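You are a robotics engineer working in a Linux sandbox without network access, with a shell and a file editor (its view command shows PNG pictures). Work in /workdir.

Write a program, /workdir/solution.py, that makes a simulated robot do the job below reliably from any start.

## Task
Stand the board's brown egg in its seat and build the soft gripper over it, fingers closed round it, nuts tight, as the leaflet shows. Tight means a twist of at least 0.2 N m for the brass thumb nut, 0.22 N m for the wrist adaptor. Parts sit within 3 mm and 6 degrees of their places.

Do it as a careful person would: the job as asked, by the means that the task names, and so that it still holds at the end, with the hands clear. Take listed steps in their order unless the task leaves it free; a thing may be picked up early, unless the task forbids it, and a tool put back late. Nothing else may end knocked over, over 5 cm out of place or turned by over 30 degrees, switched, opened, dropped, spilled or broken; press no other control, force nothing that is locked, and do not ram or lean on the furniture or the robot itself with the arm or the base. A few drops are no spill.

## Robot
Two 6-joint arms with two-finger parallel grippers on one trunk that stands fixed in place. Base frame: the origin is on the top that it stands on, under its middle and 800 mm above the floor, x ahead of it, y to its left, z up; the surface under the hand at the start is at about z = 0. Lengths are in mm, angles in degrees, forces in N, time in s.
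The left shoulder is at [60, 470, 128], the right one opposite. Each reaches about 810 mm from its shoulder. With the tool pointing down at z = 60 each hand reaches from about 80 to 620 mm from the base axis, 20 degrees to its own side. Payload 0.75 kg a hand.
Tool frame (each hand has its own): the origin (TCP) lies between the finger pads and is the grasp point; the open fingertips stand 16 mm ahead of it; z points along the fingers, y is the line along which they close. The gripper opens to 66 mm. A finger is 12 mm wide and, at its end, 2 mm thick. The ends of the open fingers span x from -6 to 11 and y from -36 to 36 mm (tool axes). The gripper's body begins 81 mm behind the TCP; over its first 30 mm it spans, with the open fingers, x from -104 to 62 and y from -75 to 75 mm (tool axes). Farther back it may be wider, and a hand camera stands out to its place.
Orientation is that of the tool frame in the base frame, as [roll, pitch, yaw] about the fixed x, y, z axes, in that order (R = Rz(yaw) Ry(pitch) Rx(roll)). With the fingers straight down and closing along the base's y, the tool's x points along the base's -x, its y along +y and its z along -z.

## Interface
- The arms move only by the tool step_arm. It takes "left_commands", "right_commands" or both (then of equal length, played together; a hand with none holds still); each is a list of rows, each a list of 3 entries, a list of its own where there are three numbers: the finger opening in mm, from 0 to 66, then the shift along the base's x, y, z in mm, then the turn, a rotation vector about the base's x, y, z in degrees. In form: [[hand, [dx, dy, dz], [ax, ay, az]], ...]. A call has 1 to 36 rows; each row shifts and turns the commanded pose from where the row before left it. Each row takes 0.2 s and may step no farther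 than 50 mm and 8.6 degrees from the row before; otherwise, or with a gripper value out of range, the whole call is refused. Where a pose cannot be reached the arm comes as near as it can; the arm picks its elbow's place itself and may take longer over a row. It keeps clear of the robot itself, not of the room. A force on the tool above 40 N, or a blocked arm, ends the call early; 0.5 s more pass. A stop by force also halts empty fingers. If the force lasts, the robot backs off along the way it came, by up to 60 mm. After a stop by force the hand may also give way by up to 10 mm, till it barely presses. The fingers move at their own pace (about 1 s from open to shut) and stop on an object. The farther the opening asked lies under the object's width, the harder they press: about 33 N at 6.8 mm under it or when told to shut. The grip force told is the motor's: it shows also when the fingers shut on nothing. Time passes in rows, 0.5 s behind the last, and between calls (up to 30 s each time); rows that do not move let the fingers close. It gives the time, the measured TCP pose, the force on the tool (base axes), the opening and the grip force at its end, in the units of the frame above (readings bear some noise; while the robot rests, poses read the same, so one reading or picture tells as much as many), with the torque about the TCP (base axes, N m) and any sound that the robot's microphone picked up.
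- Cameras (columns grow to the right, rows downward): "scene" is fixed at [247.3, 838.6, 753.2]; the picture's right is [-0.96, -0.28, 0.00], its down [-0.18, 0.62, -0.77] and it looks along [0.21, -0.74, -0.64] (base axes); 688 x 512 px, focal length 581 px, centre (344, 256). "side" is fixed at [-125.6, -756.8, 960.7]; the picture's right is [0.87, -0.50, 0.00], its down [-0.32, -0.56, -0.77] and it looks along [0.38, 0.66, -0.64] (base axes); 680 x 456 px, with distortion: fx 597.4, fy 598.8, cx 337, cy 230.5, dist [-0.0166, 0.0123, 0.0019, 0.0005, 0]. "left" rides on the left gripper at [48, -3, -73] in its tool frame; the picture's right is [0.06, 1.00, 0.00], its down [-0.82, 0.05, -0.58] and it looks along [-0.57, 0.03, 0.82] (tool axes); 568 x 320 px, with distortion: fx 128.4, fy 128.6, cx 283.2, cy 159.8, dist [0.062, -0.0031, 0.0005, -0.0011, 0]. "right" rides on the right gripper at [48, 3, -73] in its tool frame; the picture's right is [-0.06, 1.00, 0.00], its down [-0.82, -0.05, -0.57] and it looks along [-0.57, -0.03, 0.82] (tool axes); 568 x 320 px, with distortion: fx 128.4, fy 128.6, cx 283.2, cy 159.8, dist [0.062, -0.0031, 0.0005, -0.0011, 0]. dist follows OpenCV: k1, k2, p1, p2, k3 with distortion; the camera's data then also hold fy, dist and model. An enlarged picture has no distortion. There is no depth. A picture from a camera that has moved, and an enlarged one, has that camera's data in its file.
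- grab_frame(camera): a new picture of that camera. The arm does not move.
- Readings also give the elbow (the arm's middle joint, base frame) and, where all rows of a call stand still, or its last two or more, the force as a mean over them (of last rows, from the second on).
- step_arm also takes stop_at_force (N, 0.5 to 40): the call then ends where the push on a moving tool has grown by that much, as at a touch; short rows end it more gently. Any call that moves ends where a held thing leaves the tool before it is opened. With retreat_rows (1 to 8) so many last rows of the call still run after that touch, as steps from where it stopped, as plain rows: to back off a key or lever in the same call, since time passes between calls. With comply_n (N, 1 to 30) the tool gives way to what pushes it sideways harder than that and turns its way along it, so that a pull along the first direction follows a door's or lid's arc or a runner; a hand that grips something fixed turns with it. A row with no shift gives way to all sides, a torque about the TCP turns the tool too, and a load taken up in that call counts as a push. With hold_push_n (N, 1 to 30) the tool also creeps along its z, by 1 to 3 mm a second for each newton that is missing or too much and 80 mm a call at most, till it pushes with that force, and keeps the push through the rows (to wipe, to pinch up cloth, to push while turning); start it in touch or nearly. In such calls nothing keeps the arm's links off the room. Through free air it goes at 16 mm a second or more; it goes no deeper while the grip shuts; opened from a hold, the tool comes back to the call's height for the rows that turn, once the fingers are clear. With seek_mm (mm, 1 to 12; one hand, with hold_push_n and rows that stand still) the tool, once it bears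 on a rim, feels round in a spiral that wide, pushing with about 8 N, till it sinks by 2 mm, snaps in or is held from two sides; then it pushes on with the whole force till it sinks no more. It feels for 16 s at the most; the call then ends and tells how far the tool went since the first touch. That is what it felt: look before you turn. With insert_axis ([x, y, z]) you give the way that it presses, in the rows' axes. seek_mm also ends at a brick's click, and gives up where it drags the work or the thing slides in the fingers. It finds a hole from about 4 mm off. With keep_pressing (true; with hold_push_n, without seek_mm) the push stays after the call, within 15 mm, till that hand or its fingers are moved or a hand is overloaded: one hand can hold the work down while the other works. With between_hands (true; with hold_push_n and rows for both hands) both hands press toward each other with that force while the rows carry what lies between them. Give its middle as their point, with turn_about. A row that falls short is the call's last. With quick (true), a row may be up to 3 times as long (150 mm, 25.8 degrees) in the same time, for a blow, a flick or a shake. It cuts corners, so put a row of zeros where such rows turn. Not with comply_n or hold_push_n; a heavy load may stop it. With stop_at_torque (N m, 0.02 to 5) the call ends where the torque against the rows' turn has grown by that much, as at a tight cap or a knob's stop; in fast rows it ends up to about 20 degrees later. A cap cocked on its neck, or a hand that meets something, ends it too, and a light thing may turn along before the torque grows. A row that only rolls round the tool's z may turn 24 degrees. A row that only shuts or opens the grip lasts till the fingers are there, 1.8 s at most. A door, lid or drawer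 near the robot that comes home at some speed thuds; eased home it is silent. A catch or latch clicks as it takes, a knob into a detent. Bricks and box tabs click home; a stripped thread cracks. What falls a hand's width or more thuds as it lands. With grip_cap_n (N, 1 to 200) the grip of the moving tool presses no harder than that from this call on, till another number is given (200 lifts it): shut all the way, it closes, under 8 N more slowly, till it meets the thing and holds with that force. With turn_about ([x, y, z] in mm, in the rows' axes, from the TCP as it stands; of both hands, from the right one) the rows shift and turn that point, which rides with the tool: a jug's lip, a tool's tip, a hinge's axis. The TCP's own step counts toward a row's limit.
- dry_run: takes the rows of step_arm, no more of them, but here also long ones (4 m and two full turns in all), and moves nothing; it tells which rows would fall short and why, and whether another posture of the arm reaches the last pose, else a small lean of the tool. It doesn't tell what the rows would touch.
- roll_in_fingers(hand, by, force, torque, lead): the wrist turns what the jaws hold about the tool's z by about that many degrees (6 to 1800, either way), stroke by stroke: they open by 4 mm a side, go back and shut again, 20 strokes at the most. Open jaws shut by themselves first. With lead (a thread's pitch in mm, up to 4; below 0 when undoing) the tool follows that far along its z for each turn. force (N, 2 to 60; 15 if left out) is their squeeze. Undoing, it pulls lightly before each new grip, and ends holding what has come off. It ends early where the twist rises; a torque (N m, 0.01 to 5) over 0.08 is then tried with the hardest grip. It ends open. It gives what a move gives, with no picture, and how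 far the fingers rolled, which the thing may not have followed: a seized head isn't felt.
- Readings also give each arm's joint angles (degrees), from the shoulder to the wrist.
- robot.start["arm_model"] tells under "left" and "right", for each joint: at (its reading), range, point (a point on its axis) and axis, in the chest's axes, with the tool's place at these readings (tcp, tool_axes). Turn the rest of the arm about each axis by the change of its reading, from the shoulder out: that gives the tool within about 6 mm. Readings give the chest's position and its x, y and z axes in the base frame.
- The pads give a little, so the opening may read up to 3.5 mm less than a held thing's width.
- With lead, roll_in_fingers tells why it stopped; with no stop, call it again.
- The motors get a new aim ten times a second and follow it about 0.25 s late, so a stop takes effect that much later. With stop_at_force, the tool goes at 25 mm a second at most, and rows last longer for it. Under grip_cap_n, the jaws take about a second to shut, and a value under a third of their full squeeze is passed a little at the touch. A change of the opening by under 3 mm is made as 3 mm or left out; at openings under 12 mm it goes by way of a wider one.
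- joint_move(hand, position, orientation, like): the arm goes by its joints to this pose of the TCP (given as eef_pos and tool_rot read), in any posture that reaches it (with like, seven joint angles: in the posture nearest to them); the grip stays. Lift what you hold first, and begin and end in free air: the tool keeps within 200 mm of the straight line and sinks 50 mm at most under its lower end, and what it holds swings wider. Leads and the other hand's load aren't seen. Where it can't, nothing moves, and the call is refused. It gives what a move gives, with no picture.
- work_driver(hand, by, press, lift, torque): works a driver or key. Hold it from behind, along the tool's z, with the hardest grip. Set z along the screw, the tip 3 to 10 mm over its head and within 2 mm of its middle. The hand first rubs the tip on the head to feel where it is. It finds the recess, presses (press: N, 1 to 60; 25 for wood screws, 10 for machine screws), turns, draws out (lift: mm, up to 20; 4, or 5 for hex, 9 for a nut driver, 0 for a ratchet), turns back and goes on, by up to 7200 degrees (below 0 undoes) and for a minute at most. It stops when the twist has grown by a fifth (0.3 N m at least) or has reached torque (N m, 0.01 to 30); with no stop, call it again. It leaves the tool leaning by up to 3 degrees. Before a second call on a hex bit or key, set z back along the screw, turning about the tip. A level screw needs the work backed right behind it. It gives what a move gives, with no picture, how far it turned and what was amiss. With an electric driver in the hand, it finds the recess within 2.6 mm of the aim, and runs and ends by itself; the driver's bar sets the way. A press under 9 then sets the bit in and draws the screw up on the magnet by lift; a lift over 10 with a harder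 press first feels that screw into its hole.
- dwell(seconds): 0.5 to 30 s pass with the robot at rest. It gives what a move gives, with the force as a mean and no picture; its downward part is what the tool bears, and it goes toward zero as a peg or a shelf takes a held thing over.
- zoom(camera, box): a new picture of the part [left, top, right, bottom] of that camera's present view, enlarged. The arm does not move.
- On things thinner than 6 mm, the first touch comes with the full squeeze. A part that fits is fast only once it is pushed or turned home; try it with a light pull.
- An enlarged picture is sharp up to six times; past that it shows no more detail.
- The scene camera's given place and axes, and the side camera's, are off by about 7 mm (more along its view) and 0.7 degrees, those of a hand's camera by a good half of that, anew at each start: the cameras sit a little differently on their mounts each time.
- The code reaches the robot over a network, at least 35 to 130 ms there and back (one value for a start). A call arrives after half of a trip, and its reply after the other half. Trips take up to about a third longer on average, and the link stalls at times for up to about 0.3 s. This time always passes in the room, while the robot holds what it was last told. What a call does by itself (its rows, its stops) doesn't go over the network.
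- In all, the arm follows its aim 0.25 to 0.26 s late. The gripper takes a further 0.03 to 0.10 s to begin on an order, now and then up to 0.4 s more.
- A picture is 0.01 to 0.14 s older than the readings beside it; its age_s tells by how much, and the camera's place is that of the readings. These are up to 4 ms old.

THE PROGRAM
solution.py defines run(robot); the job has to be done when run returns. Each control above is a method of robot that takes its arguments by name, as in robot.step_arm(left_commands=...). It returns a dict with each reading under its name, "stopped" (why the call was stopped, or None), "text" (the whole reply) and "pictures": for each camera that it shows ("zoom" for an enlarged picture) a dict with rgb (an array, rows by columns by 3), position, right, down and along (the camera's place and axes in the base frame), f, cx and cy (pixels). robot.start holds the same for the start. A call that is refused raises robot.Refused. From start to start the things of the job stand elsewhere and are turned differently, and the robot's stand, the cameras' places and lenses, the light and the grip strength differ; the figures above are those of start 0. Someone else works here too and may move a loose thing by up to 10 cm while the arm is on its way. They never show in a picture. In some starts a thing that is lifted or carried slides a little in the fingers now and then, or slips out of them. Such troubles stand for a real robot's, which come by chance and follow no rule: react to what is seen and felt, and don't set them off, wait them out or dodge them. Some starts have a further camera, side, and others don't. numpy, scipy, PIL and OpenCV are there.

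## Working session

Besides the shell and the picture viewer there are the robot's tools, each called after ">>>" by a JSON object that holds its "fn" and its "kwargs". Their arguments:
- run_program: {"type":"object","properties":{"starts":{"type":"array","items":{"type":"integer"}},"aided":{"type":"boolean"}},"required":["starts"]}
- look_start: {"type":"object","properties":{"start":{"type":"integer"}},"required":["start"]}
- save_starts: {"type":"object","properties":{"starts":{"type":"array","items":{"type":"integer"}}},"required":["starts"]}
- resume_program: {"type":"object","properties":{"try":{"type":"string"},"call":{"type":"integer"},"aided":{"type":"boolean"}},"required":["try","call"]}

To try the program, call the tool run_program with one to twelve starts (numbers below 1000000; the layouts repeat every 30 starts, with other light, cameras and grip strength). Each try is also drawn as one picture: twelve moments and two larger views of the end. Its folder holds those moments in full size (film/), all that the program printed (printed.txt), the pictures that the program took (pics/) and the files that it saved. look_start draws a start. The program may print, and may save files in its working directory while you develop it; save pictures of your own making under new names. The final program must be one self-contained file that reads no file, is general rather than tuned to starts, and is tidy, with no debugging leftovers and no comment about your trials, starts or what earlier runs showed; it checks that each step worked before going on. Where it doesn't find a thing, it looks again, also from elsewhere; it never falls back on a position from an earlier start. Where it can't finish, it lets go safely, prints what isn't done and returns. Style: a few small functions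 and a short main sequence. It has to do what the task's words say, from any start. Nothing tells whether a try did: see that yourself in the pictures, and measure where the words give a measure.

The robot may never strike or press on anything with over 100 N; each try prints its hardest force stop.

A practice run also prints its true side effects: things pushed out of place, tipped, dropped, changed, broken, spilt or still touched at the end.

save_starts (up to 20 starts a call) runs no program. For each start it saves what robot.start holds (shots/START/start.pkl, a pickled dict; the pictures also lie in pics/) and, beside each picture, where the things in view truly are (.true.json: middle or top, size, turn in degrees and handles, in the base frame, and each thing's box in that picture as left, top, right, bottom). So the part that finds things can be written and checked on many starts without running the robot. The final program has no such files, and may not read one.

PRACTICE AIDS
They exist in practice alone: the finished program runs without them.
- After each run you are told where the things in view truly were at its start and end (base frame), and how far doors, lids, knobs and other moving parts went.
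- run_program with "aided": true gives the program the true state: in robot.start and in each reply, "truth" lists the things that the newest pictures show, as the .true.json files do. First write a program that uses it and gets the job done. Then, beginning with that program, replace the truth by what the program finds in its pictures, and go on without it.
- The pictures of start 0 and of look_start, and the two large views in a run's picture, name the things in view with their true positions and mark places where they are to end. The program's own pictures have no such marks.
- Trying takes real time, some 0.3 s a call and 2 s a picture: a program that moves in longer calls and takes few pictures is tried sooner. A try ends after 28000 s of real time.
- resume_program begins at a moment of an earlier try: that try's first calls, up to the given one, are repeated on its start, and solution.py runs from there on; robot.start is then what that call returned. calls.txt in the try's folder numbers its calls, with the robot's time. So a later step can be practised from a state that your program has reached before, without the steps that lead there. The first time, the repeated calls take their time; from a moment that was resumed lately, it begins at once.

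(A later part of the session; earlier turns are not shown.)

```bash
cd /workdir; cat src/e_arm.py src/f_space.py
```

```text
# -------------------------------------------------------------------------------------------------- arms

UPPER_ARM, FOREARM, WRIST, BEND = 305.9, 300.0, 199.8, 11.31
LOW, HIGH = np.array([-100, -95, 33, -168, 14, -168]), np.array([100, 66, 165, 168, 121, 168])
FRICTION = np.array([.22, .55, .45, .12, .15, .22])
STIFFNESS = np.array([.8, 2, 1.4, .5, .5, .3])
PLAY = np.array([.05, .06, .1, .12, .12, .15])
WIDEST = 66
HAND = Shape().block(rect(-22, 26, -76, 76), -100, -76).block(rect(-112, -30, -22, 22), -135, -90)
HAND = HAND.block(rect(24, 62, -10, 10), -100, -75).block(rect(-32, 32, -32, 32), -225, -100).done()
LINK = Shape().block(rect(-34, 34, -34, 34), -25, 320).done()


def spin(axis, degrees):
    """Like about(), for the y or z axis, and quicker."""
    i, j = (2, 0) if axis is Y else (0, 1)
    T = np.tile(np.eye(4), np.shape(degrees) + (1, 1))
    T[..., i, i] = T[..., j, j] = np.cos(np.radians(degrees))
    T[..., j, i] = np.sin(np.radians(degrees))
    T[..., i, j] = -T[..., j, i]
    return T


def links(base, side, q):
    """The frames of upper arm, forearm and tool at the joint angles q."""
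    q1, q2, q3, q4, q5, q6 = np.moveaxis(q, -1, 0)
    upper = base @ spin(Z, side * q1) @ spin(Y, q2 + BEND)
    fore = upper @ along(Z, UPPER_ARM) @ spin(Y, q3 - BEND)
    wrist = fore @ along(Z, FOREARM) @ spin(Z, side * q4) @ spin(Y, q5) @ spin(Z, side * q6)
    return upper, fore, wrist @ along(Z, WRIST)


def joint_angles(base, side, tool):
    """The joint angles for a pose of the tool, with the elbow up and the wrist bent forward."""
    tool = inv(base) @ tool
    x, y, z = np.moveaxis(move(tool, -WRIST * Z), -1, 0)
    cos = (x * x + y * y + z * z - UPPER_ARM ** 2 - FOREARM ** 2) / (2 * UPPER_ARM * FOREARM)
    elbow = np.arccos(np.clip(cos, -1, 1))
    lean = np.arctan2(np.hypot(x, y), z) - np.arctan2(FOREARM * np.sin(elbow), UPPER_ARM + FOREARM * np.cos(elbow))
    waist, lean, elbow = np.degrees([np.arctan2(y, x), lean, elbow])
    R = spin(Y, -lean - elbow) @ spin(Z, -waist) @ tool
    roll, pitch, turn = np.degrees([np.arctan2(R[..., 1, 2], R[..., 0, 2]), np.arccos(R[..., 2, 2].clip(-1, 1)),
                                    np.arctan2(R[..., 2, 1], -R[..., 2, 0])])
    return np.stack([side * waist, lean - BEND, elbow + BEND, side * roll, pitch, side * turn], -1)


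def steps_between(a, b):
    """The shifts and turns, in the base's axes, that lead from the poses a to the poses b."""
    return np.concatenate([b[..., :3, 3] - a[..., :3, 3], twist(b @ inv(a))[..., 3:]], -1)


def leeway(q):
    """How far the joints are from the ends of their useful range."""
    return np.minimum(q - LOW, HIGH - q).min(-1)


@lru_cache(64)
def hand_spheres(opening):
    """Spheres that cover the hand, as x, y, z and radius in the tool frame."""
    finger = [(x, y, z, 0) for z in (15.5, 11, 6, 0, -7, -15) for y in (.1 * (15.5 - z), 2 + .44 * (15.5 - z))
              for x in np.linspace(-.8 - .36 * (15.5 - z), 9 + .22 * (15.5 - z), 3 + (z < 8) + (z < -3))]
    finger += [(x, y, z, r) for y, z, r, xs in ((12, -24, 9, (-8, 1, 11)), (16, -37, 11, (-12, 1, 13)),
                                                (20, -52, 16, (-14, 1, 16)), (22, -68, 18, (-7, 9))) for x in xs]
    fingers = [(x, side * (y + opening / 2), z, r) for x, y, z, r in finger for side in (1, -1)]
    rail = [(x, y, -89, 17) for x in (-8, 12) for y in np.linspace(-64, 64, 7)]
    cameras = [(52, 0, -85, 16), (32, 0, -95, 14), (-86, 0, -113, 32), (-50, 0, -106, 22)]
    return np.array(fingers + rail + cameras + [(0, 0, z, 40) for z in (-128, -165, -200)])


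class Arm:
    """One arm: its motors' angles, and the errors that tell where its tool truly is."""

    def __init__(self, robot, name):
        self.robot, self.name, self.side = robot, name, 1 if name == 'right' else -1
        chest = frame(np.array(robot.start['chest axes']).T, robot.start['chest position'])
        self.shoulder = pose(at=move(chest, np.array(robot.start['arm_model'][name]['point'][1])))
        self.errors = np.zeros(18)  # the shoulder's twist, the joints' offsets, the joints' passing play
        self.parent, self.span, self.load = None, slice(0), None
        self.travel, self.opening, self.q = 0, WIDEST, np.zeros(6)
        self.read(robot.start)

    def read(self, reply):
        axes = Rotation.from_euler('xyz', reply[self.name + '_tool_rot'], degrees=True).as_matrix()
        self.reading = frame(axes, reply[self.name + '_eef_pos'])
        before, self.q = self.q, joint_angles(self.shoulder, self.side, self.reading)
        self.travel += abs(self.q - before).sum()
        self.width = float(np.clip(reply[self.name + '_grip_width'], 0, WIDEST))
        self.force = np.array(reply[self.name + '_wrist_force'])
        self.torque = np.array(reply[self.name + '_wrist_torque'])
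        wrists = self.tool(self.q + .01 * np.eye(7, 6, -1)) @ along(Z, -WRIST)
        torques = steps_between(wrists[0], wrists[1:]) / .01 @ np.r_[np.degrees(self.force) / 1000, self.torque]
        self.strain = -torques / STIFFNESS
        self.lag = np.clip(self.strain + .3 * np.tanh((self.q - before) / .3) * FRICTION, -FRICTION, FRICTION)

    def frames(self, q, errors=None):
        errors = self.errors if errors is None else errors
        return links(self.shoulder @ untwist(errors[..., :6]), self.side, q + errors[..., 6:12] + errors[..., 12:])

    def tool(self, q):
        return self.frames(q)[2]

    def joints(self, tool):
        base = self.shoulder @ untwist(self.errors[:6])
        return joint_angles(base, self.side, tool) - self.errors[6:12] - self.errors[12:]

    def world(self):
        return self.tool(self.q)

    def slope(self):
        return twist(inv(self.world()) @ self.frames(self.q, self.errors + .01 * np.eye(18))[2]).T / .01

    def nudge(self, step):
        self.errors = self.errors + step

    def bodies(self):
        upper, fore, tool = self.frames(self.q)
        return [(jaws_shape(round(self.width)), tool), (HAND, tool), (LINK, fore), (LINK, upper)]

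    def spheres(self, q, opening=None, laden=True):
        """Centres and radii of spheres that cover the arm and its load at each of the joint angles q."""
        _, fore, tool = self.frames(q)
        hand = hand_spheres(round(self.width if opening is None else opening))
        if laden and self.load is not None:
            hand = np.r_[hand, np.pad(move(self.load.local, self.load.shape.points), ((0, 0), (0, 1)))]
        centres = np.concatenate([move(tool, hand[:, :3]), move(fore, np.outer(range(0, 300, 50), Z))], -2)
        return centres, np.r_[hand[:, 3], [42] * 6]

    def play(self, steps, rest=0, **options):
        """Runs rows of shift and turn. Tells why they were stopped, if they were."""
        splits = 1 + (norm(steps.reshape(-1, 2, 3), axis=2) / (49, 8.5)).max(1).astype(int)
        steps = np.r_[np.repeat(steps / splits[:, None], splits, 0), np.zeros((rest, 6))]
        rows = [[self.opening, step[:3].tolist(), step[3:].tolist()] for step in steps]
        for first in range(0, len(rows), 36):
            reply = self.robot.step_arm(**{self.name + '_commands': rows[first:first + 36]}, **options)
            self.read(reply)
            if reply['stopped']:
                break
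        return reply['stopped']

    def send(self, path, rest=0, **options):
        """Runs through the joint angles of a path, a row each, and pushes each joint through its friction."""
        path, lags = np.r_[[self.q], path], [self.lag]
        for step in np.diff(path, axis=0):
            lags.append(np.clip(lags[-1] + step * FRICTION / .15, -FRICTION, FRICTION))
        aims = links(self.shoulder, self.side, path + lags)[2]
        return self.play(steps_between(aims[:-1], aims[1:]), rest, **options)

    def steer(self, path, **options):
        """Like send, for a tool that is held by something. It eases off the force that has built up."""
        path = np.r_[[self.q], path]
        lags = np.r_[[self.strain], FRICTION * np.tanh(np.diff(path, axis=0) / .15)]
        aims = links(self.shoulder, self.side, path + lags)[2]
        return self.play(steps_between(aims[:-1], aims[1:]), **options)

    def set_jaws(self, opening, squeeze=None):
        self.opening = float(np.clip(opening, 0, WIDEST))
        self.play(np.zeros((0, 6)), rest=1, **({} if squeeze is None else {'grip_cap_n': squeeze}))

    def push(self, axis, force, rest, **options):
        return self.play(np.zeros((0, 6)), rest, hold_push_n=force, insert_axis=axis.tolist(), **options)

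    def press(self, axis, force):
        """Creeps along an axis till the tool pushes with this force and gets no farther."""
        for _ in range(6):
            before = self.world()
            if self.push(axis, force, 6) or (self.world() - before)[:3, 3] @ axis < .4:
                break

    def feel(self, axis, force, width):
        """Feels round on a rim for the opening."""
        self.push(axis, force, 2, seek_mm=width)

    def bearing(self, axis):
        """The force with which the tool bears on something along an axis, beyond the joints' friction."""
        rates = self.joints(pose(at=axis) @ self.world()) - self.q
        return -self.force @ axis - 1000 * np.radians(abs(rates)) @ (FRICTION * STIFFNESS)

    def error(self, held, goal):
        return twist(inv(goal) @ self.world() @ held)

    def correct(self, held, goal, tolerance, **options):
        """One small step that brings a frame held by the tool near its goal, in spite of friction and scatter."""
        rng, probes = np.random.default_rng(0), self.tool(self.q + .01 * np.eye(6))
        error = self.error(held, goal) / tolerance
        effect = (twist(inv(goal) @ probes @ held) / tolerance - error) / .01
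        forward = steps_between(self.world(), probes) / .01
        best, scatter = -error @ np.linalg.solve(effect, forward), rng.normal(size=(32, 1, 6))
        longest = max(3, norm(best[:3]))
        lags = (self.lag + .3 * FRICTION * rng.normal(size=scatter.shape)).clip(-FRICTION, FRICTION)
        for size in (1.5, .7, .3):
            steps = best + size * rng.normal(size=(200, 6)) * (1, 1, 1, .2, .2, .2)
            steps[::2, 3:] = 0
            steps *= np.minimum(1, longest / norm(steps[:, :3], axis=1))[:, None]
            sizes = norm(steps.reshape(-1, 2, 3), axis=2)
            sizes = np.minimum(.8 * sizes, (.35, .27) + sizes * (.12, 0)).repeat(3, 1)
            pushes = (steps + sizes * scatter) @ np.linalg.inv(forward)
            moves = pushes + .8 * (lags - (lags + pushes).clip(-FRICTION, FRICTION))
            best = steps[np.hypot(.8, norm(error + moves @ effect, axis=2)).mean(0).argmin()]
        return self.play(best[None], **options)

    def settle(self, held, goal, tolerance, tries=10):
        """Brings a held frame within the tolerance of its goal. Tells whether it got there."""
        for _ in range(tries):
            if abs(self.error(held, goal) / tolerance).max() < 1:
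                return True
            if self.correct(held, goal, tolerance):
                raise Setback(f'the {self.name} hand met something')
        return False

    def glide(self, held, start, goal, stride=12):
        """Leads a held frame along a straight way, mending its course at every stride."""
        way = twist(inv(start) @ goal)
        count = int(max(norm(way[:3]) / stride, norm(way[3:]) / 5)) + 1
        for k in range(count):
            if self.correct(held, start @ untwist(way * (k + 1) / count), np.array([1, 1, 1, 1.5, 1.5, 1.5])):
                raise Setback(f'the {self.name} hand met something')

    def paced(self, waypoints, speed):
        """Joint angles through the waypoints, a row apart at this speed, starting and ending softly."""
        waypoints = np.r_[[self.q], np.reshape(waypoints, (-1, 6))]
        fine = np.concatenate([np.linspace(a, b, 12, endpoint=False) for a, b in zip(waypoints, waypoints[1:])]
                              + [waypoints[-1:]])
        tools = self.tool(fine)
        steps = twist(inv(tools[:-1]) @ tools[1:])
        rows = np.max([norm(steps[:, :3], axis=1) / (.2 * speed), norm(steps[:, 3:], axis=1) / min(6.5, speed / 12),
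                       abs(np.diff(fine, axis=0)).max(1) / 12], axis=0)
        rows = np.r_[0, np.cumsum(rows + 1e-9)]
        count = int(np.ceil(rows[-1]))
        pace = np.r_[.4, np.ones(count - 1), .6] if count > 2 else np.ones(count)
        marks = np.cumsum(pace) / pace.sum() * rows[-1]
        return np.stack([np.interp(marks, rows, column) for column in fine.T], 1)

    def line(self, goal):
        """Joint angles along a straight way of the tool."""
        here = self.world()
        return self.joints(here @ untwist(np.outer(np.linspace(.2, 1, 5), twist(inv(here) @ goal))))


# ------------------------------------------------------------------------------------------- free space

FAR = 25.0
SURROUNDINGS = Shape().block(rect(-900, 900, -1200, 1200), -200, -23)
SURROUNDINGS = SURROUNDINGS.block(rect(-250, 300, 420, 1000), -30, 70).block(rect(420, 800, -500, 700), -30, 300)
SURROUNDINGS = SURROUNDINGS.block(rect(-150, 300, -900, -420), -30, 30).done()
CEILING = Shape().block(rect(-320, 320, -420, 420), -30, 48).done()
TRUNK = Shape(9).rod(60, 0, 70, 'black').rod(35, 70, 700, 'black')
TRUNK = TRUNK.rod(110, 0, 90, 'black', (60, 470)).rod(110, 0, 90, 'black', (60, -470)).done()


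class Obstacles:
    """The convex solids of some placed shapes."""

    def __init__(self, bodies):
        self.solids = []
        for shape, T in bodies:
            for corners, faces in zip(shape.corners, shape.faces):
                corners = move(T, corners)
                self.solids.append((corners.min(0) - FAR, corners.max(0) + FAR, (faces @ inv(T)).astype('f')))

    def clearance(self, centres, radii):
        """The least gap of each set of spheres, up to FAR."""
        order = np.argsort((centres[..., 2] - radii).ravel())
        points, radii = centres.reshape(-1, 3)[order].astype('f'), np.resize(radii, order.shape)[order].astype('f')
        (x, y, z), gaps = points.T.copy(), np.full(len(points), FAR)
        bottoms = z - radii
        for low, high, planes in self.solids:
            k = np.searchsorted(bottoms, high[2])
            near = np.flatnonzero((abs(x[:k] - (low[0] + high[0]) / 2) < (high[0] - low[0]) / 2 + radii[:k])
                                  & (abs(y[:k] - (low[1] + high[1]) / 2) < (high[1] - low[1]) / 2 + radii[:k]))
            if len(near):
                depth = (planes[:, :3] @ points[near].T + planes[:, 3:]).max(0)
                gaps[near] = np.minimum(gaps[near], depth - radii[near])
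        gaps[order] = gaps.copy()
        return gaps.reshape(centres.shape[:-1]).min(-1, initial=FAR)


def effort(a, b):
    """About the seconds that an arm needs between two sets of joint angles."""
    return norm((a - b) / (25, 30, 40, 45, 40, 45), axis=-1)


def find_route(arm, goal, clearance, margin=18):
    """Waypoints to the goal that keep clear by the margin, or by what the two ends allow.

    The clearance is twofold: from what is known to be there, and from the layer in which loose things lie.
    """
    ends = np.array([arm.q, goal])
    tools, spare = arm.tool(ends), np.minimum(clearance(ends), margin) - 1.5

    def free(a, b):
        q = np.linspace(a, b, int(effort(a, b) * 16) + 3)
        away = norm(arm.tool(q)[:, None, :3, 3] - tools[:, :3, 3], axis=-1, keepdims=True)
        return (clearance(q) >= np.minimum((spare + away * (.12, .45)).min(1), margin)).all()

    if free(*ends):
        return ends[1:]
    rng = np.random.default_rng(0)
    raised = arm.joints(np.r_[combine(along(Z, [40, 90, 160]), tools), combine(tools, along(Z, [-40, -90]))])
    for count in (60, 240):
        between = ends[0] + rng.uniform(-.1, 1.1, (count, 6)) * (ends[1] - ends[0])
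        nodes = np.r_[raised, between + rng.normal((0, -12, -5, 0, 0, 0), (10, 14, 16, 15, 15, 15), (count, 6))]
        nodes = nodes[leeway(nodes) > 0]
        nodes = np.r_[ends, nodes[clearance(nodes).min(1) > 0]]
        costs, checked = effort(nodes[:, None], nodes) + .3, set()
        while len(checked) < 3 * count:
            total, before = dijkstra(costs, indices=1, return_predecessors=True)
            if np.isinf(total[0]):
                break
            path = [0]
            while path[-1] != 1:
                path.append(before[path[-1]])
            for edge in zip(path, path[1:]):
                if edge not in checked and not free(*nodes[list(edge)]):
                    costs[edge] = costs[edge[::-1]] = np.inf
                checked.add(edge)
            if np.isfinite(costs[path[:-1], path[1:]]).all():
                return nodes[path[1:]]
    raise Setback(f'the {arm.name} arm has no free way')
```

```bash
cd /workdir; cat src/g_cell.py src/h_parts.py
```

```text
# -------------------------------------------------------------------------------------------- work cell

BOARD_TOP = 23
PARKED = np.array([-8, -30, 95, 0, 95, 0.])
GAZE = pose((0, -6, 0), (48, 0, -73))


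class Camera(Thing):
    """A camera, fixed in the room or riding on an arm."""

    def __init__(self, robot, name, arm=None):
        self.name, self.first = name, View(robot.start['pictures'][name])
        super().__init__(None, self.first.told if arm is None else inv(arm.reading) @ self.first.told, arm)
        self.mounts, self.colours = [self.local], []

    def board_colour(self):
        return np.median(np.vstack(self.colours or [self.first.rgb[::9, ::9].reshape(-1, 3)]), 0)

    def box(self, centre, radius):
        """The part of the picture that shows a ball, at most six times enlarged."""
        size, middle = self.first.size, move(inv(self.world()), centre)
        pixels = self.first.project(middle + radius * np.r_[np.eye(3), -np.eye(3)])
        half = size / 2 * np.clip((np.ptp(pixels, axis=0) / size).max(), 1 / 6, 1)
        middle = np.clip((pixels.min(0) + pixels.max(0)) / 2, half, size - half)
        return np.r_[middle - half, middle + half].round(1).tolist()


class Cell:
    """The robot with all that it knows of the things about it. It can look and move."""

    def __init__(self, robot):
        self.robot, self.belief, self.parts, self.refuted, self.begun = robot, Belief(), [], [], False
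        self.arms = [Arm(robot, name) for name in ('left', 'right')]
        self.fixed = [Camera(robot, name) for name in robot.start['pictures'] if name not in ('left', 'right')]
        for camera in self.fixed:
            self.belief.reset(camera, spread([8, 8, 12], [.8] * 3))
        for arm in self.arms:
            self.belief.reset(arm, spread([4] * 3, [.4, .4, .1], [.8, .8, .8, 2.5, 2.5, 2.5], PLAY))
            arm.camera = self.belief.reset(Camera(robot, arm.name, arm), spread([3.5] * 3, [.3] * 3))
            arm.jaws = self.belief.reset(Thing(None, np.eye(4), arm), np.zeros((6, 6)))
        self.board = Thing(BOARD, np.eye(4))
        self.stand, self.station = Thing(STAND, np.eye(4), self.board), Thing(STATION, np.eye(4), self.board)

    def things(self):
        return [self.board, self.stand] + self.parts

    def other(self, arm):
        return self.arms[arm is self.arms[0]]

    def stamp(self, view, camera):
        """Gives a view the present beliefs about its camera and about what may block it."""
        view.camera, view.pose = camera, camera.world()
        view.robot = [(arm.jaws, *body) for arm in self.arms for body in arm.bodies()[:1 if arm is camera.parent else 4]]
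        view.on_board = inv(self.board.world()) @ view.pose
        return self.refresh(view)

    def refresh(self, view):
        """Brings an older view up to date with the things known now."""
        view.pose = self.board.world() @ view.on_board
        view.blockers = [(t, t.shape, t.world()) for t in self.things()] + view.robot + [(self, TRUNK, pose())]
        return view

    def snap(self, camera, centre=None, radius=None):
        """A new picture: the whole of it, or a ball enlarged."""
        if centre is None:
            view = View(self.robot.grab_frame(camera=camera.name)['pictures'][camera.name])
        else:
            view = View(self.robot.zoom(camera=camera.name, box=camera.box(centre, radius))['pictures']['zoom'])
        arm = camera.parent
        if arm is not None:
            camera.mounts.append(inv(arm.reading) @ view.told)
            mount = camera.mounts[0] @ untwist(np.median(twist(inv(camera.mounts[0]) @ camera.mounts), 0))
            arm.q = joint_angles(arm.shoulder, arm.side, view.told @ inv(mount))
            kept, play = np.exp(-arm.travel / 25), slice(arm.span.stop - 6, arm.span.stop)
            arm.errors[12:], arm.travel = arm.errors[12:] * kept, 0
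            self.belief.cov[play] *= kept
            self.belief.cov[:, play] *= kept
            self.belief.cov[play, play] += spread(PLAY) * (1 - kept ** 2)
        return self.stamp(view, camera)

    def observe(self, thing, view, least=.5):
        """Looks for a thing where it is believed to be. Tells whether it was there, and learns from it."""
        camera = self.stamp(view, view.camera).camera
        if thing.shape is STATION:
            view.blockers = view.blockers[2:]
        doubt = self.belief.doubt(thing, camera)
        fit = track(thing.shape, thing.world(), doubt, view, thing)
        good = fit.score > least and fit.seen > 8 and surprise(fit, doubt) < 40
        if good:
            self.belief.learn(thing, camera, fit)
            self.stamp(view, camera)
        return good

    def clearance(self, arm, opening=None, without=(), bodies=(), laden=True):
        """A function that tells the free room of the arm and its load at given joint angles."""
        placed = [(t.shape, t.world()) for t in self.things() if t not in without and t is not arm.load]
        obstacles = Obstacles([*placed, *bodies, (SURROUNDINGS, self.board.world()), (TRUNK, pose())])
        return lambda q: obstacles.clearance(*arm.spheres(q, opening, laden))

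    def airspace(self, arm):
        """Like clearance, with the other arm as well, and with the height over the loose things beside it."""
        near, low = self.clearance(arm, bodies=self.other(arm).bodies()), Obstacles([(CEILING, self.board.world())])
        return lambda q: np.stack([near(q), low.clearance(*arm.spheres(q))], -1)

    def go(self, arm, goal, speed=200):
        """Takes the arm round all obstacles to these joint angles, with the other arm out of the way."""
        if goal is not PARKED:
            self.go(self.other(arm), PARKED)
        for _ in range(3):
            if norm(arm.error(pose(), arm.tool(goal)) / np.repeat((16, 4), 3)) < 1:
                return
            if arm.send(arm.paced(find_route(arm, goal, self.airspace(arm)), speed), rest=1):
                break
        raise Setback(f'the {arm.name} arm did not get through')

    def delay(self, arm, q):
        """About the seconds that it takes to get there."""
        return effort(arm.q, q) + effort(self.other(arm).q, PARKED)

    def viewpoints(self, arm, target, distance, tilts):
        """Free joint angles from which the hand's camera sees a point."""
        looks = combine(spin(Z, np.arange(0, 360, 30)), spin(Y, 180. - np.array(tilts)))
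        looks = combine(looks, spin(Z, np.arange(0, 360, 45)))
        q = arm.joints(pose(at=target) @ looks @ along(Z, -distance) @ inv(GAZE))
        q = q[leeway(q) > 2]
        q = q[self.clearance(arm)(q) > 20]
        centres, radii = arm.spheres(q)
        return q[(centres[..., 2] - radii).min(1) > BOARD_TOP + 70]

    def hidden(self, points, eye, without=()):
        """Which of the points the things hide from an eye."""
        return np.any([t.shape.hides(move(inv(t.world()), points), move(inv(t.world()), eye))
                       for t in self.things() if t not in without], 0)

    def look(self, arm, centre, radius):
        """An enlarged picture from a hand's camera, whose place a whole picture has shown."""
        self.bearings(self.snap(arm.camera))
        return self.snap(arm.camera, centre, radius)

    def examine(self, centre, radius, earlier=(), without=(), arms=None):
        """A close picture of a ball, from another side than the earlier ones."""
        options, probes = [], centre + min(radius / 2, 8) * np.c_[arc(1, step=60), np.full(7, .5)]
        for arm in arms or self.arms:
            for q in self.viewpoints(arm, centre, 175 + radius, (10, 25, 40)):
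                eye = (arm.tool(q) @ GAZE)[:3, 3]
                apart = min([50] + [angle(eye - centre, view.pose[:3, 3] - centre) for view in earlier])
                options.append((self.delay(arm, q) - apart / 6 - min(leeway(q), 15) / 8, arm, q, eye))
        options = sorted(options, key=lambda option: option[0])
        if not options:
            raise Setback('no camera gets near enough')
        costs = []
        for cost, _, _, eye in options:
            if cost > min(costs, default=np.inf):
                break
            costs.append(cost + 25 * self.hidden(probes, eye, without).mean())
        _, arm, q, _ = options[np.argmin(costs)]
        self.go(arm, q)
        return self.look(arm, centre, radius)

    def find_station(self):
        """Finds board and stand in the first pictures, and the cameras' errors with them."""
        xs, ys, yaws = np.arange(200, 520, 6), np.arange(-330, 330, 6), np.arange(-12, 13, 3)
        places = np.stack(np.meshgrid(xs, ys, BOARD_TOP, indexing='ij'), -1)
        edges, votes = STATION.edges[::6], []
        edges = edges[edges[:, 8] >= 0]
        for turn in spin(Z, yaws):
            points, tangents = places + move(turn, edges[:, :3]), move(turn, edges[:, 3:6])
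            votes.append(0)
            for view in [camera.first for camera in self.fixed]:
                pixels = view.pixel(points)
                across = (view.pixel(points + tangents) - pixels)[..., ::-1] * (1, -1)
                votes[-1] += cv2.dilate(view.support(pixels, across, 3).mean(-1), np.ones((5, 5)))
        k, i, j = np.unravel_index(np.argmax([cv2.blur(v, (5, 5)) for v in votes]), np.shape(votes))
        self.board.local = pose(yaws[k] * Z, places[i, j, 0])
        self.belief.reset(self.board, spread(15, 15, .1, .02, .02, 2))
        self.belief.reset(self.stand, spread(1.5, 1.5, .1, .05, .05, .8))
        self.belief.reset(self.station, np.zeros((6, 6)))
        for camera in self.fixed:
            self.observe(self.station, self.stamp(camera.first, camera), .6)
            self.sample_board(camera.first)
        for arm in self.arms:
            self.bearings(self.stamp(arm.camera.first, arm.camera))

    def bearings(self, view):
        """Learns from a whole picture of a hand's camera where that camera is."""
        arm = view.camera.parent
        if arm.load is None:
            arm.jaws.shape = jaws_shape(round(arm.width, 1))
            self.observe(arm.jaws, view, .7)
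        self.observe(self.board if self.begun else self.station, view, .66)
        self.review(view)
        self.sample_board(view)

    def review(self, view):
        """Learns from a picture where the stand and the large parts on it are. Tells whether any was seen."""
        large = [part for part in self.parts if part.placed and part.kind.tint == 'white' and part.kind.count == 1]
        return any([self.observe(thing, view, .6) for thing in [self.stand] * self.begun + large])

    def jolt(self, scale=1):
        """Allows for the stand and the board having been pushed a little."""
        self.belief.loosen(self.board, spread(.3, .3, .2, .02, .02, .04) * scale ** 2)
        self.belief.loosen(self.stand, spread(.5, .5, .05, .03, .03, .4) * scale ** 2)

    def sample_board(self, view):
        """Notes the board's colour in a picture. All tints are judged by it."""
        spots = move(self.board.world(), grid(rect(-105, 140, -290, 295), 20, 1))
        u, v = view.pixel(spots[view.shows(spots)]).astype(int).T
        if len(u) > 30 and len(view.camera.colours) < 12:
            view.camera.colours.append(view.rgb[v, u])

    def survey(self, spots):
        """Pictures from the hands' cameras that show each spot from two sides, as far as that can be."""
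        views, options = [], []
        targets = np.unique((spots / (140, 170, 1000)).round(), axis=0) * (140, 170, 0) + BOARD_TOP * Z
        for arm in self.arms:
            for q in np.vstack([self.viewpoints(arm, target, 380, (10, 30)) for target in targets]):
                eye = arm.tool(q) @ GAZE
                x, y, z = move(inv(eye), spots).T
                shown = (abs(x) < .3 * z) & (abs(y) < .7 * z) & (z < 480)
                shown[shown] = ~self.hidden(spots[shown], eye[:3, 3], self.parts)
                options.append((arm, q, shown[:, None] * unit(eye[:3, 3] - spots)))
        rays, needs = np.array([option[2] for option in options]), np.ones((len(options), len(spots)))
        while len(views) < 12:
            gains = (needs * rays.any(2)).sum(1)
            best = np.argmax(gains / [6 + self.delay(arm, q) for arm, q, _ in options])
            if gains[best] < .015 * len(spots):
                break
            arm, q, shown = options[best]
            self.go(arm, q)
            views.append(self.look(arm, move(arm.tool(q) @ GAZE, 380 * Z), 150))
            self.observe(self.station, views[-1], .66)
            needs = np.where(shown.any(1), np.where(angle(rays, shown) > 20, needs - .6, needs * .2), needs).clip(0)
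        return views


# ------------------------------------------------------------------------------------------- loose parts

PINCH = np.array([4.1, 0, 15.25])
ANY_WAY = swing(Z, directions(48))
FACE_UP = combine(swing(Z, np.r_[[Z], np.c_[arc(.4, 0, 288, step=72), np.ones(5)]]), about(Z, np.arange(0, 120, 12)))
ROUND, THREEFOLD, ALL_ROUND = about(Z, np.arange(0, 360, 15)), about(Z, [0, 120, 240]), np.arange(-180, 180, 10)


def pinches(points, leans, depth=4, spins=(0,)):
    """Tool poses that close along y on these points, leaning from straight above, each with a cost."""
    tools, costs = [], []
    for rank, point in enumerate(points):
        for lean in leans:
            past = depth * max(abs(np.sin(np.radians(lean))), .25)
            tools.append(about(Z, spins) @ pose((0, 180 - lean, 0), point) @ pose(at=past * Z - PINCH))
            costs += [.6 * rank] * len(spins)
    return np.vstack(tools), np.array(costs)


class Kind:
    """What parts of one kind look like, and how they can be held."""

    def __init__(self, name, shape, count, tint, patch, width, squeeze, grips, symmetry=ROUND):
        self.name, self.shape, self.count, self.tint, self.patch = name, shape, count, tint, patch
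        self.width, self.squeeze, (self.grips, self.costs), self.symmetry = width, squeeze, grips, symmetry
        self.soft = tint in ('black', 'blue') and squeeze < 20
        self.round, self.gape, self.ajar = len(symmetry) > 3, width + 11, width + 5

    def doubt(self, shift, turn):
        return loose(self.shape.middle, shift, np.broadcast_to(turn, 3) * (1, 1, not self.round))


KINDS = {kind.name: kind for kind in [
    Kind('palm', PALM, 1, 'white', 32, 18, 200, pinches([19 * Z], range(-45, 46, 15), spins=range(0, 120, 15)),
         THREEFOLD),
    Kind('manifold', MANIFOLD, 1, 'white', 22, 22, 200,
         pinches([(32, 0, 6), (32, 0, 8)], range(-40, 41, 10)), THREEFOLD),
    Kind('egg', EGG, 2, 'shell', 24, 43, 10, pinches([26 * Z], [*ALL_ROUND, 75, 85], 5)),
    Kind('seat', SEAT, 1, 'black', 19, 36, 10, pinches(np.outer((20, 23, 16), Z), [*ALL_ROUND, 65, 75])),
    Kind('adaptor', ADAPTOR, 1, 'metal', 21, 42, 22, pinches(np.outer((13, 22), Z), ALL_ROUND)),
    Kind('coupling', COUPLING, 1, 'blue', 9, 16, 200, pinches(np.outer((19, 21), Z), ALL_ROUND, 3.5)),
    Kind('nut', NUT, 3, 'brass', 12, 25.5, 32, pinches(np.outer((10, 11.5, 8.5), Z), ALL_ROUND, 3.5)),
    Kind('ring', RING, 3, 'blue', 8, 16, 12, pinches(np.outer((5, 6.5, 7.5), Z), ALL_ROUND, 3),
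         np.r_[ROUND, ROUND @ pivot(5 * Z, about(X, 180))]),
    Kind('finger', FINGER, 3, 'white', 12, 27, 200, pinches([7 * Z], range(-60, 61, 10), spins=(0, 180)),
         pose()[None])]}


class Part(Thing):
    def __init__(self, cell, kind, T):
        super().__init__(kind.shape, inv(cell.board.world()) @ T, cell.board)
        self.kind, self.placed = kind, False
        cell.parts.append(cell.belief.reset(self, kind.doubt(3, 5)))

    def centre(self):
        return move(self.world(), self.shape.middle)


def ground(points):
    """The height of board, mat or table under points in the board's frame."""
    return np.select([within(BOARD_EDGE, points), within(FOAM_EDGE, points)], [0, -8], -23)


def spots_near(cell, centre, reach, step):
    """Points on the ground round a point, as far as things may lie."""
    spots = grid(rect(-320, 320, -420, 420), step)
    spots[:, 2] = ground(spots)
    spots = move(cell.board.world(), spots)
    return spots[norm((spots - centre)[:, :2], axis=1) < reach]


def proposals(kind, views, spots):
    """The places, best first, where the views show patches of a kind's tint and size."""
    centres = spots + min(kind.patch, kind.shape.middle[2]) * Z
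    shown = [view.shows(spots + 14 * Z) for view in views]
    scores = sum(seen * view.patches(kind.tint, centres, kind.patch) for view, seen in zip(views, shown))
    scores = scores / (np.sum(shown, 0) + .4)
    while scores.max() > .1:
        best = centres[scores.argmax()]
        yield best
        scores[norm(centres - best, axis=1) < 1.8 * kind.patch] = 0


def best_views(views, centre, count=3):
    """The few views that show a point best, from different sides."""
    probes, chosen = centre + 6 * directions(9), []
    views = [(view, view.shows(probes).mean()) for view in views]
    for _ in range(count):
        worth = [seen * scale_of([view], centre) ** .5 * min([40] + [
            angle(view.pose[:3, 3] - centre, other.pose[:3, 3] - centre) for other in chosen]) for view, seen in views]
        if max(worth) > .1:
            chosen.append(views[np.argmax(worth)][0])
    return chosen


def candidates(cell, kind, views, spots, count):
    """Fits of a kind in the likeliest places, best first."""
    views, found = [cell.refresh(view) for view in views], []
    for centre in islice(proposals(kind, views, spots), count):
        chosen = best_views(views, centre)
        if chosen:
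            found.append(identify(kind.shape, ANY_WAY if kind.round else FACE_UP, centre, chosen))
    return sorted(found, key=lambda item: -item[0])


def search(cell, views, spots):
    """Adds the parts that are still unaccounted for, as far as these views show them."""
    for kind in KINDS.values():
        missing = kind.count - sum(part.kind is kind for part in cell.parts)
        taken = [(place, 12) for refuted, place in cell.refuted if refuted is kind]
        for evidence, fit, _ in candidates(cell, kind, views, spots, (missing + 3 + len(taken)) * (missing > 0)):
            centre = move(fit.pose, kind.shape.middle)
            others = taken + [(part.centre(), .6 * (kind.patch + part.kind.patch)) for part in cell.parts]
            if missing and evidence > .8 and all(norm(centre - place) > gap for place, gap in others):
                Part(cell, kind, fit.pose)
                missing -= 1


def confirm(cell, part):
    """Looks at a loose part closely from two sides. If it isn't there, it is struck off."""
    kind, centre, views = part.kind, part.centre(), []
    for _ in range(2):
        views.append(cell.examine(centre, kind.shape.radius + 18, views, [part]))
    cell.parts.remove(part)
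    spots = spots_near(cell, centre, 15 + kind.patch, 2)
    found = [(item, rival) for rival in KINDS.values() if rival is kind or rival.tint == kind.tint == 'blue'
             for item in candidates(cell, rival, views, spots, 2)]
    (_, fit, likeness), rival = max(found, key=lambda pair: pair[0][0], default=((0, None, 0), None))
    if rival is not kind or fit.score < .55 or likeness < .3:
        cell.refuted.append((kind, centre))
        raise Setback(f'the {kind.name} is not where it was seen')
    part.local = inv(cell.board.world()) @ fit.pose
    cell.parts.append(cell.belief.reset(part, kind.doubt(1.5, 2.5)))
    cell.observe(part, views[-1])
```

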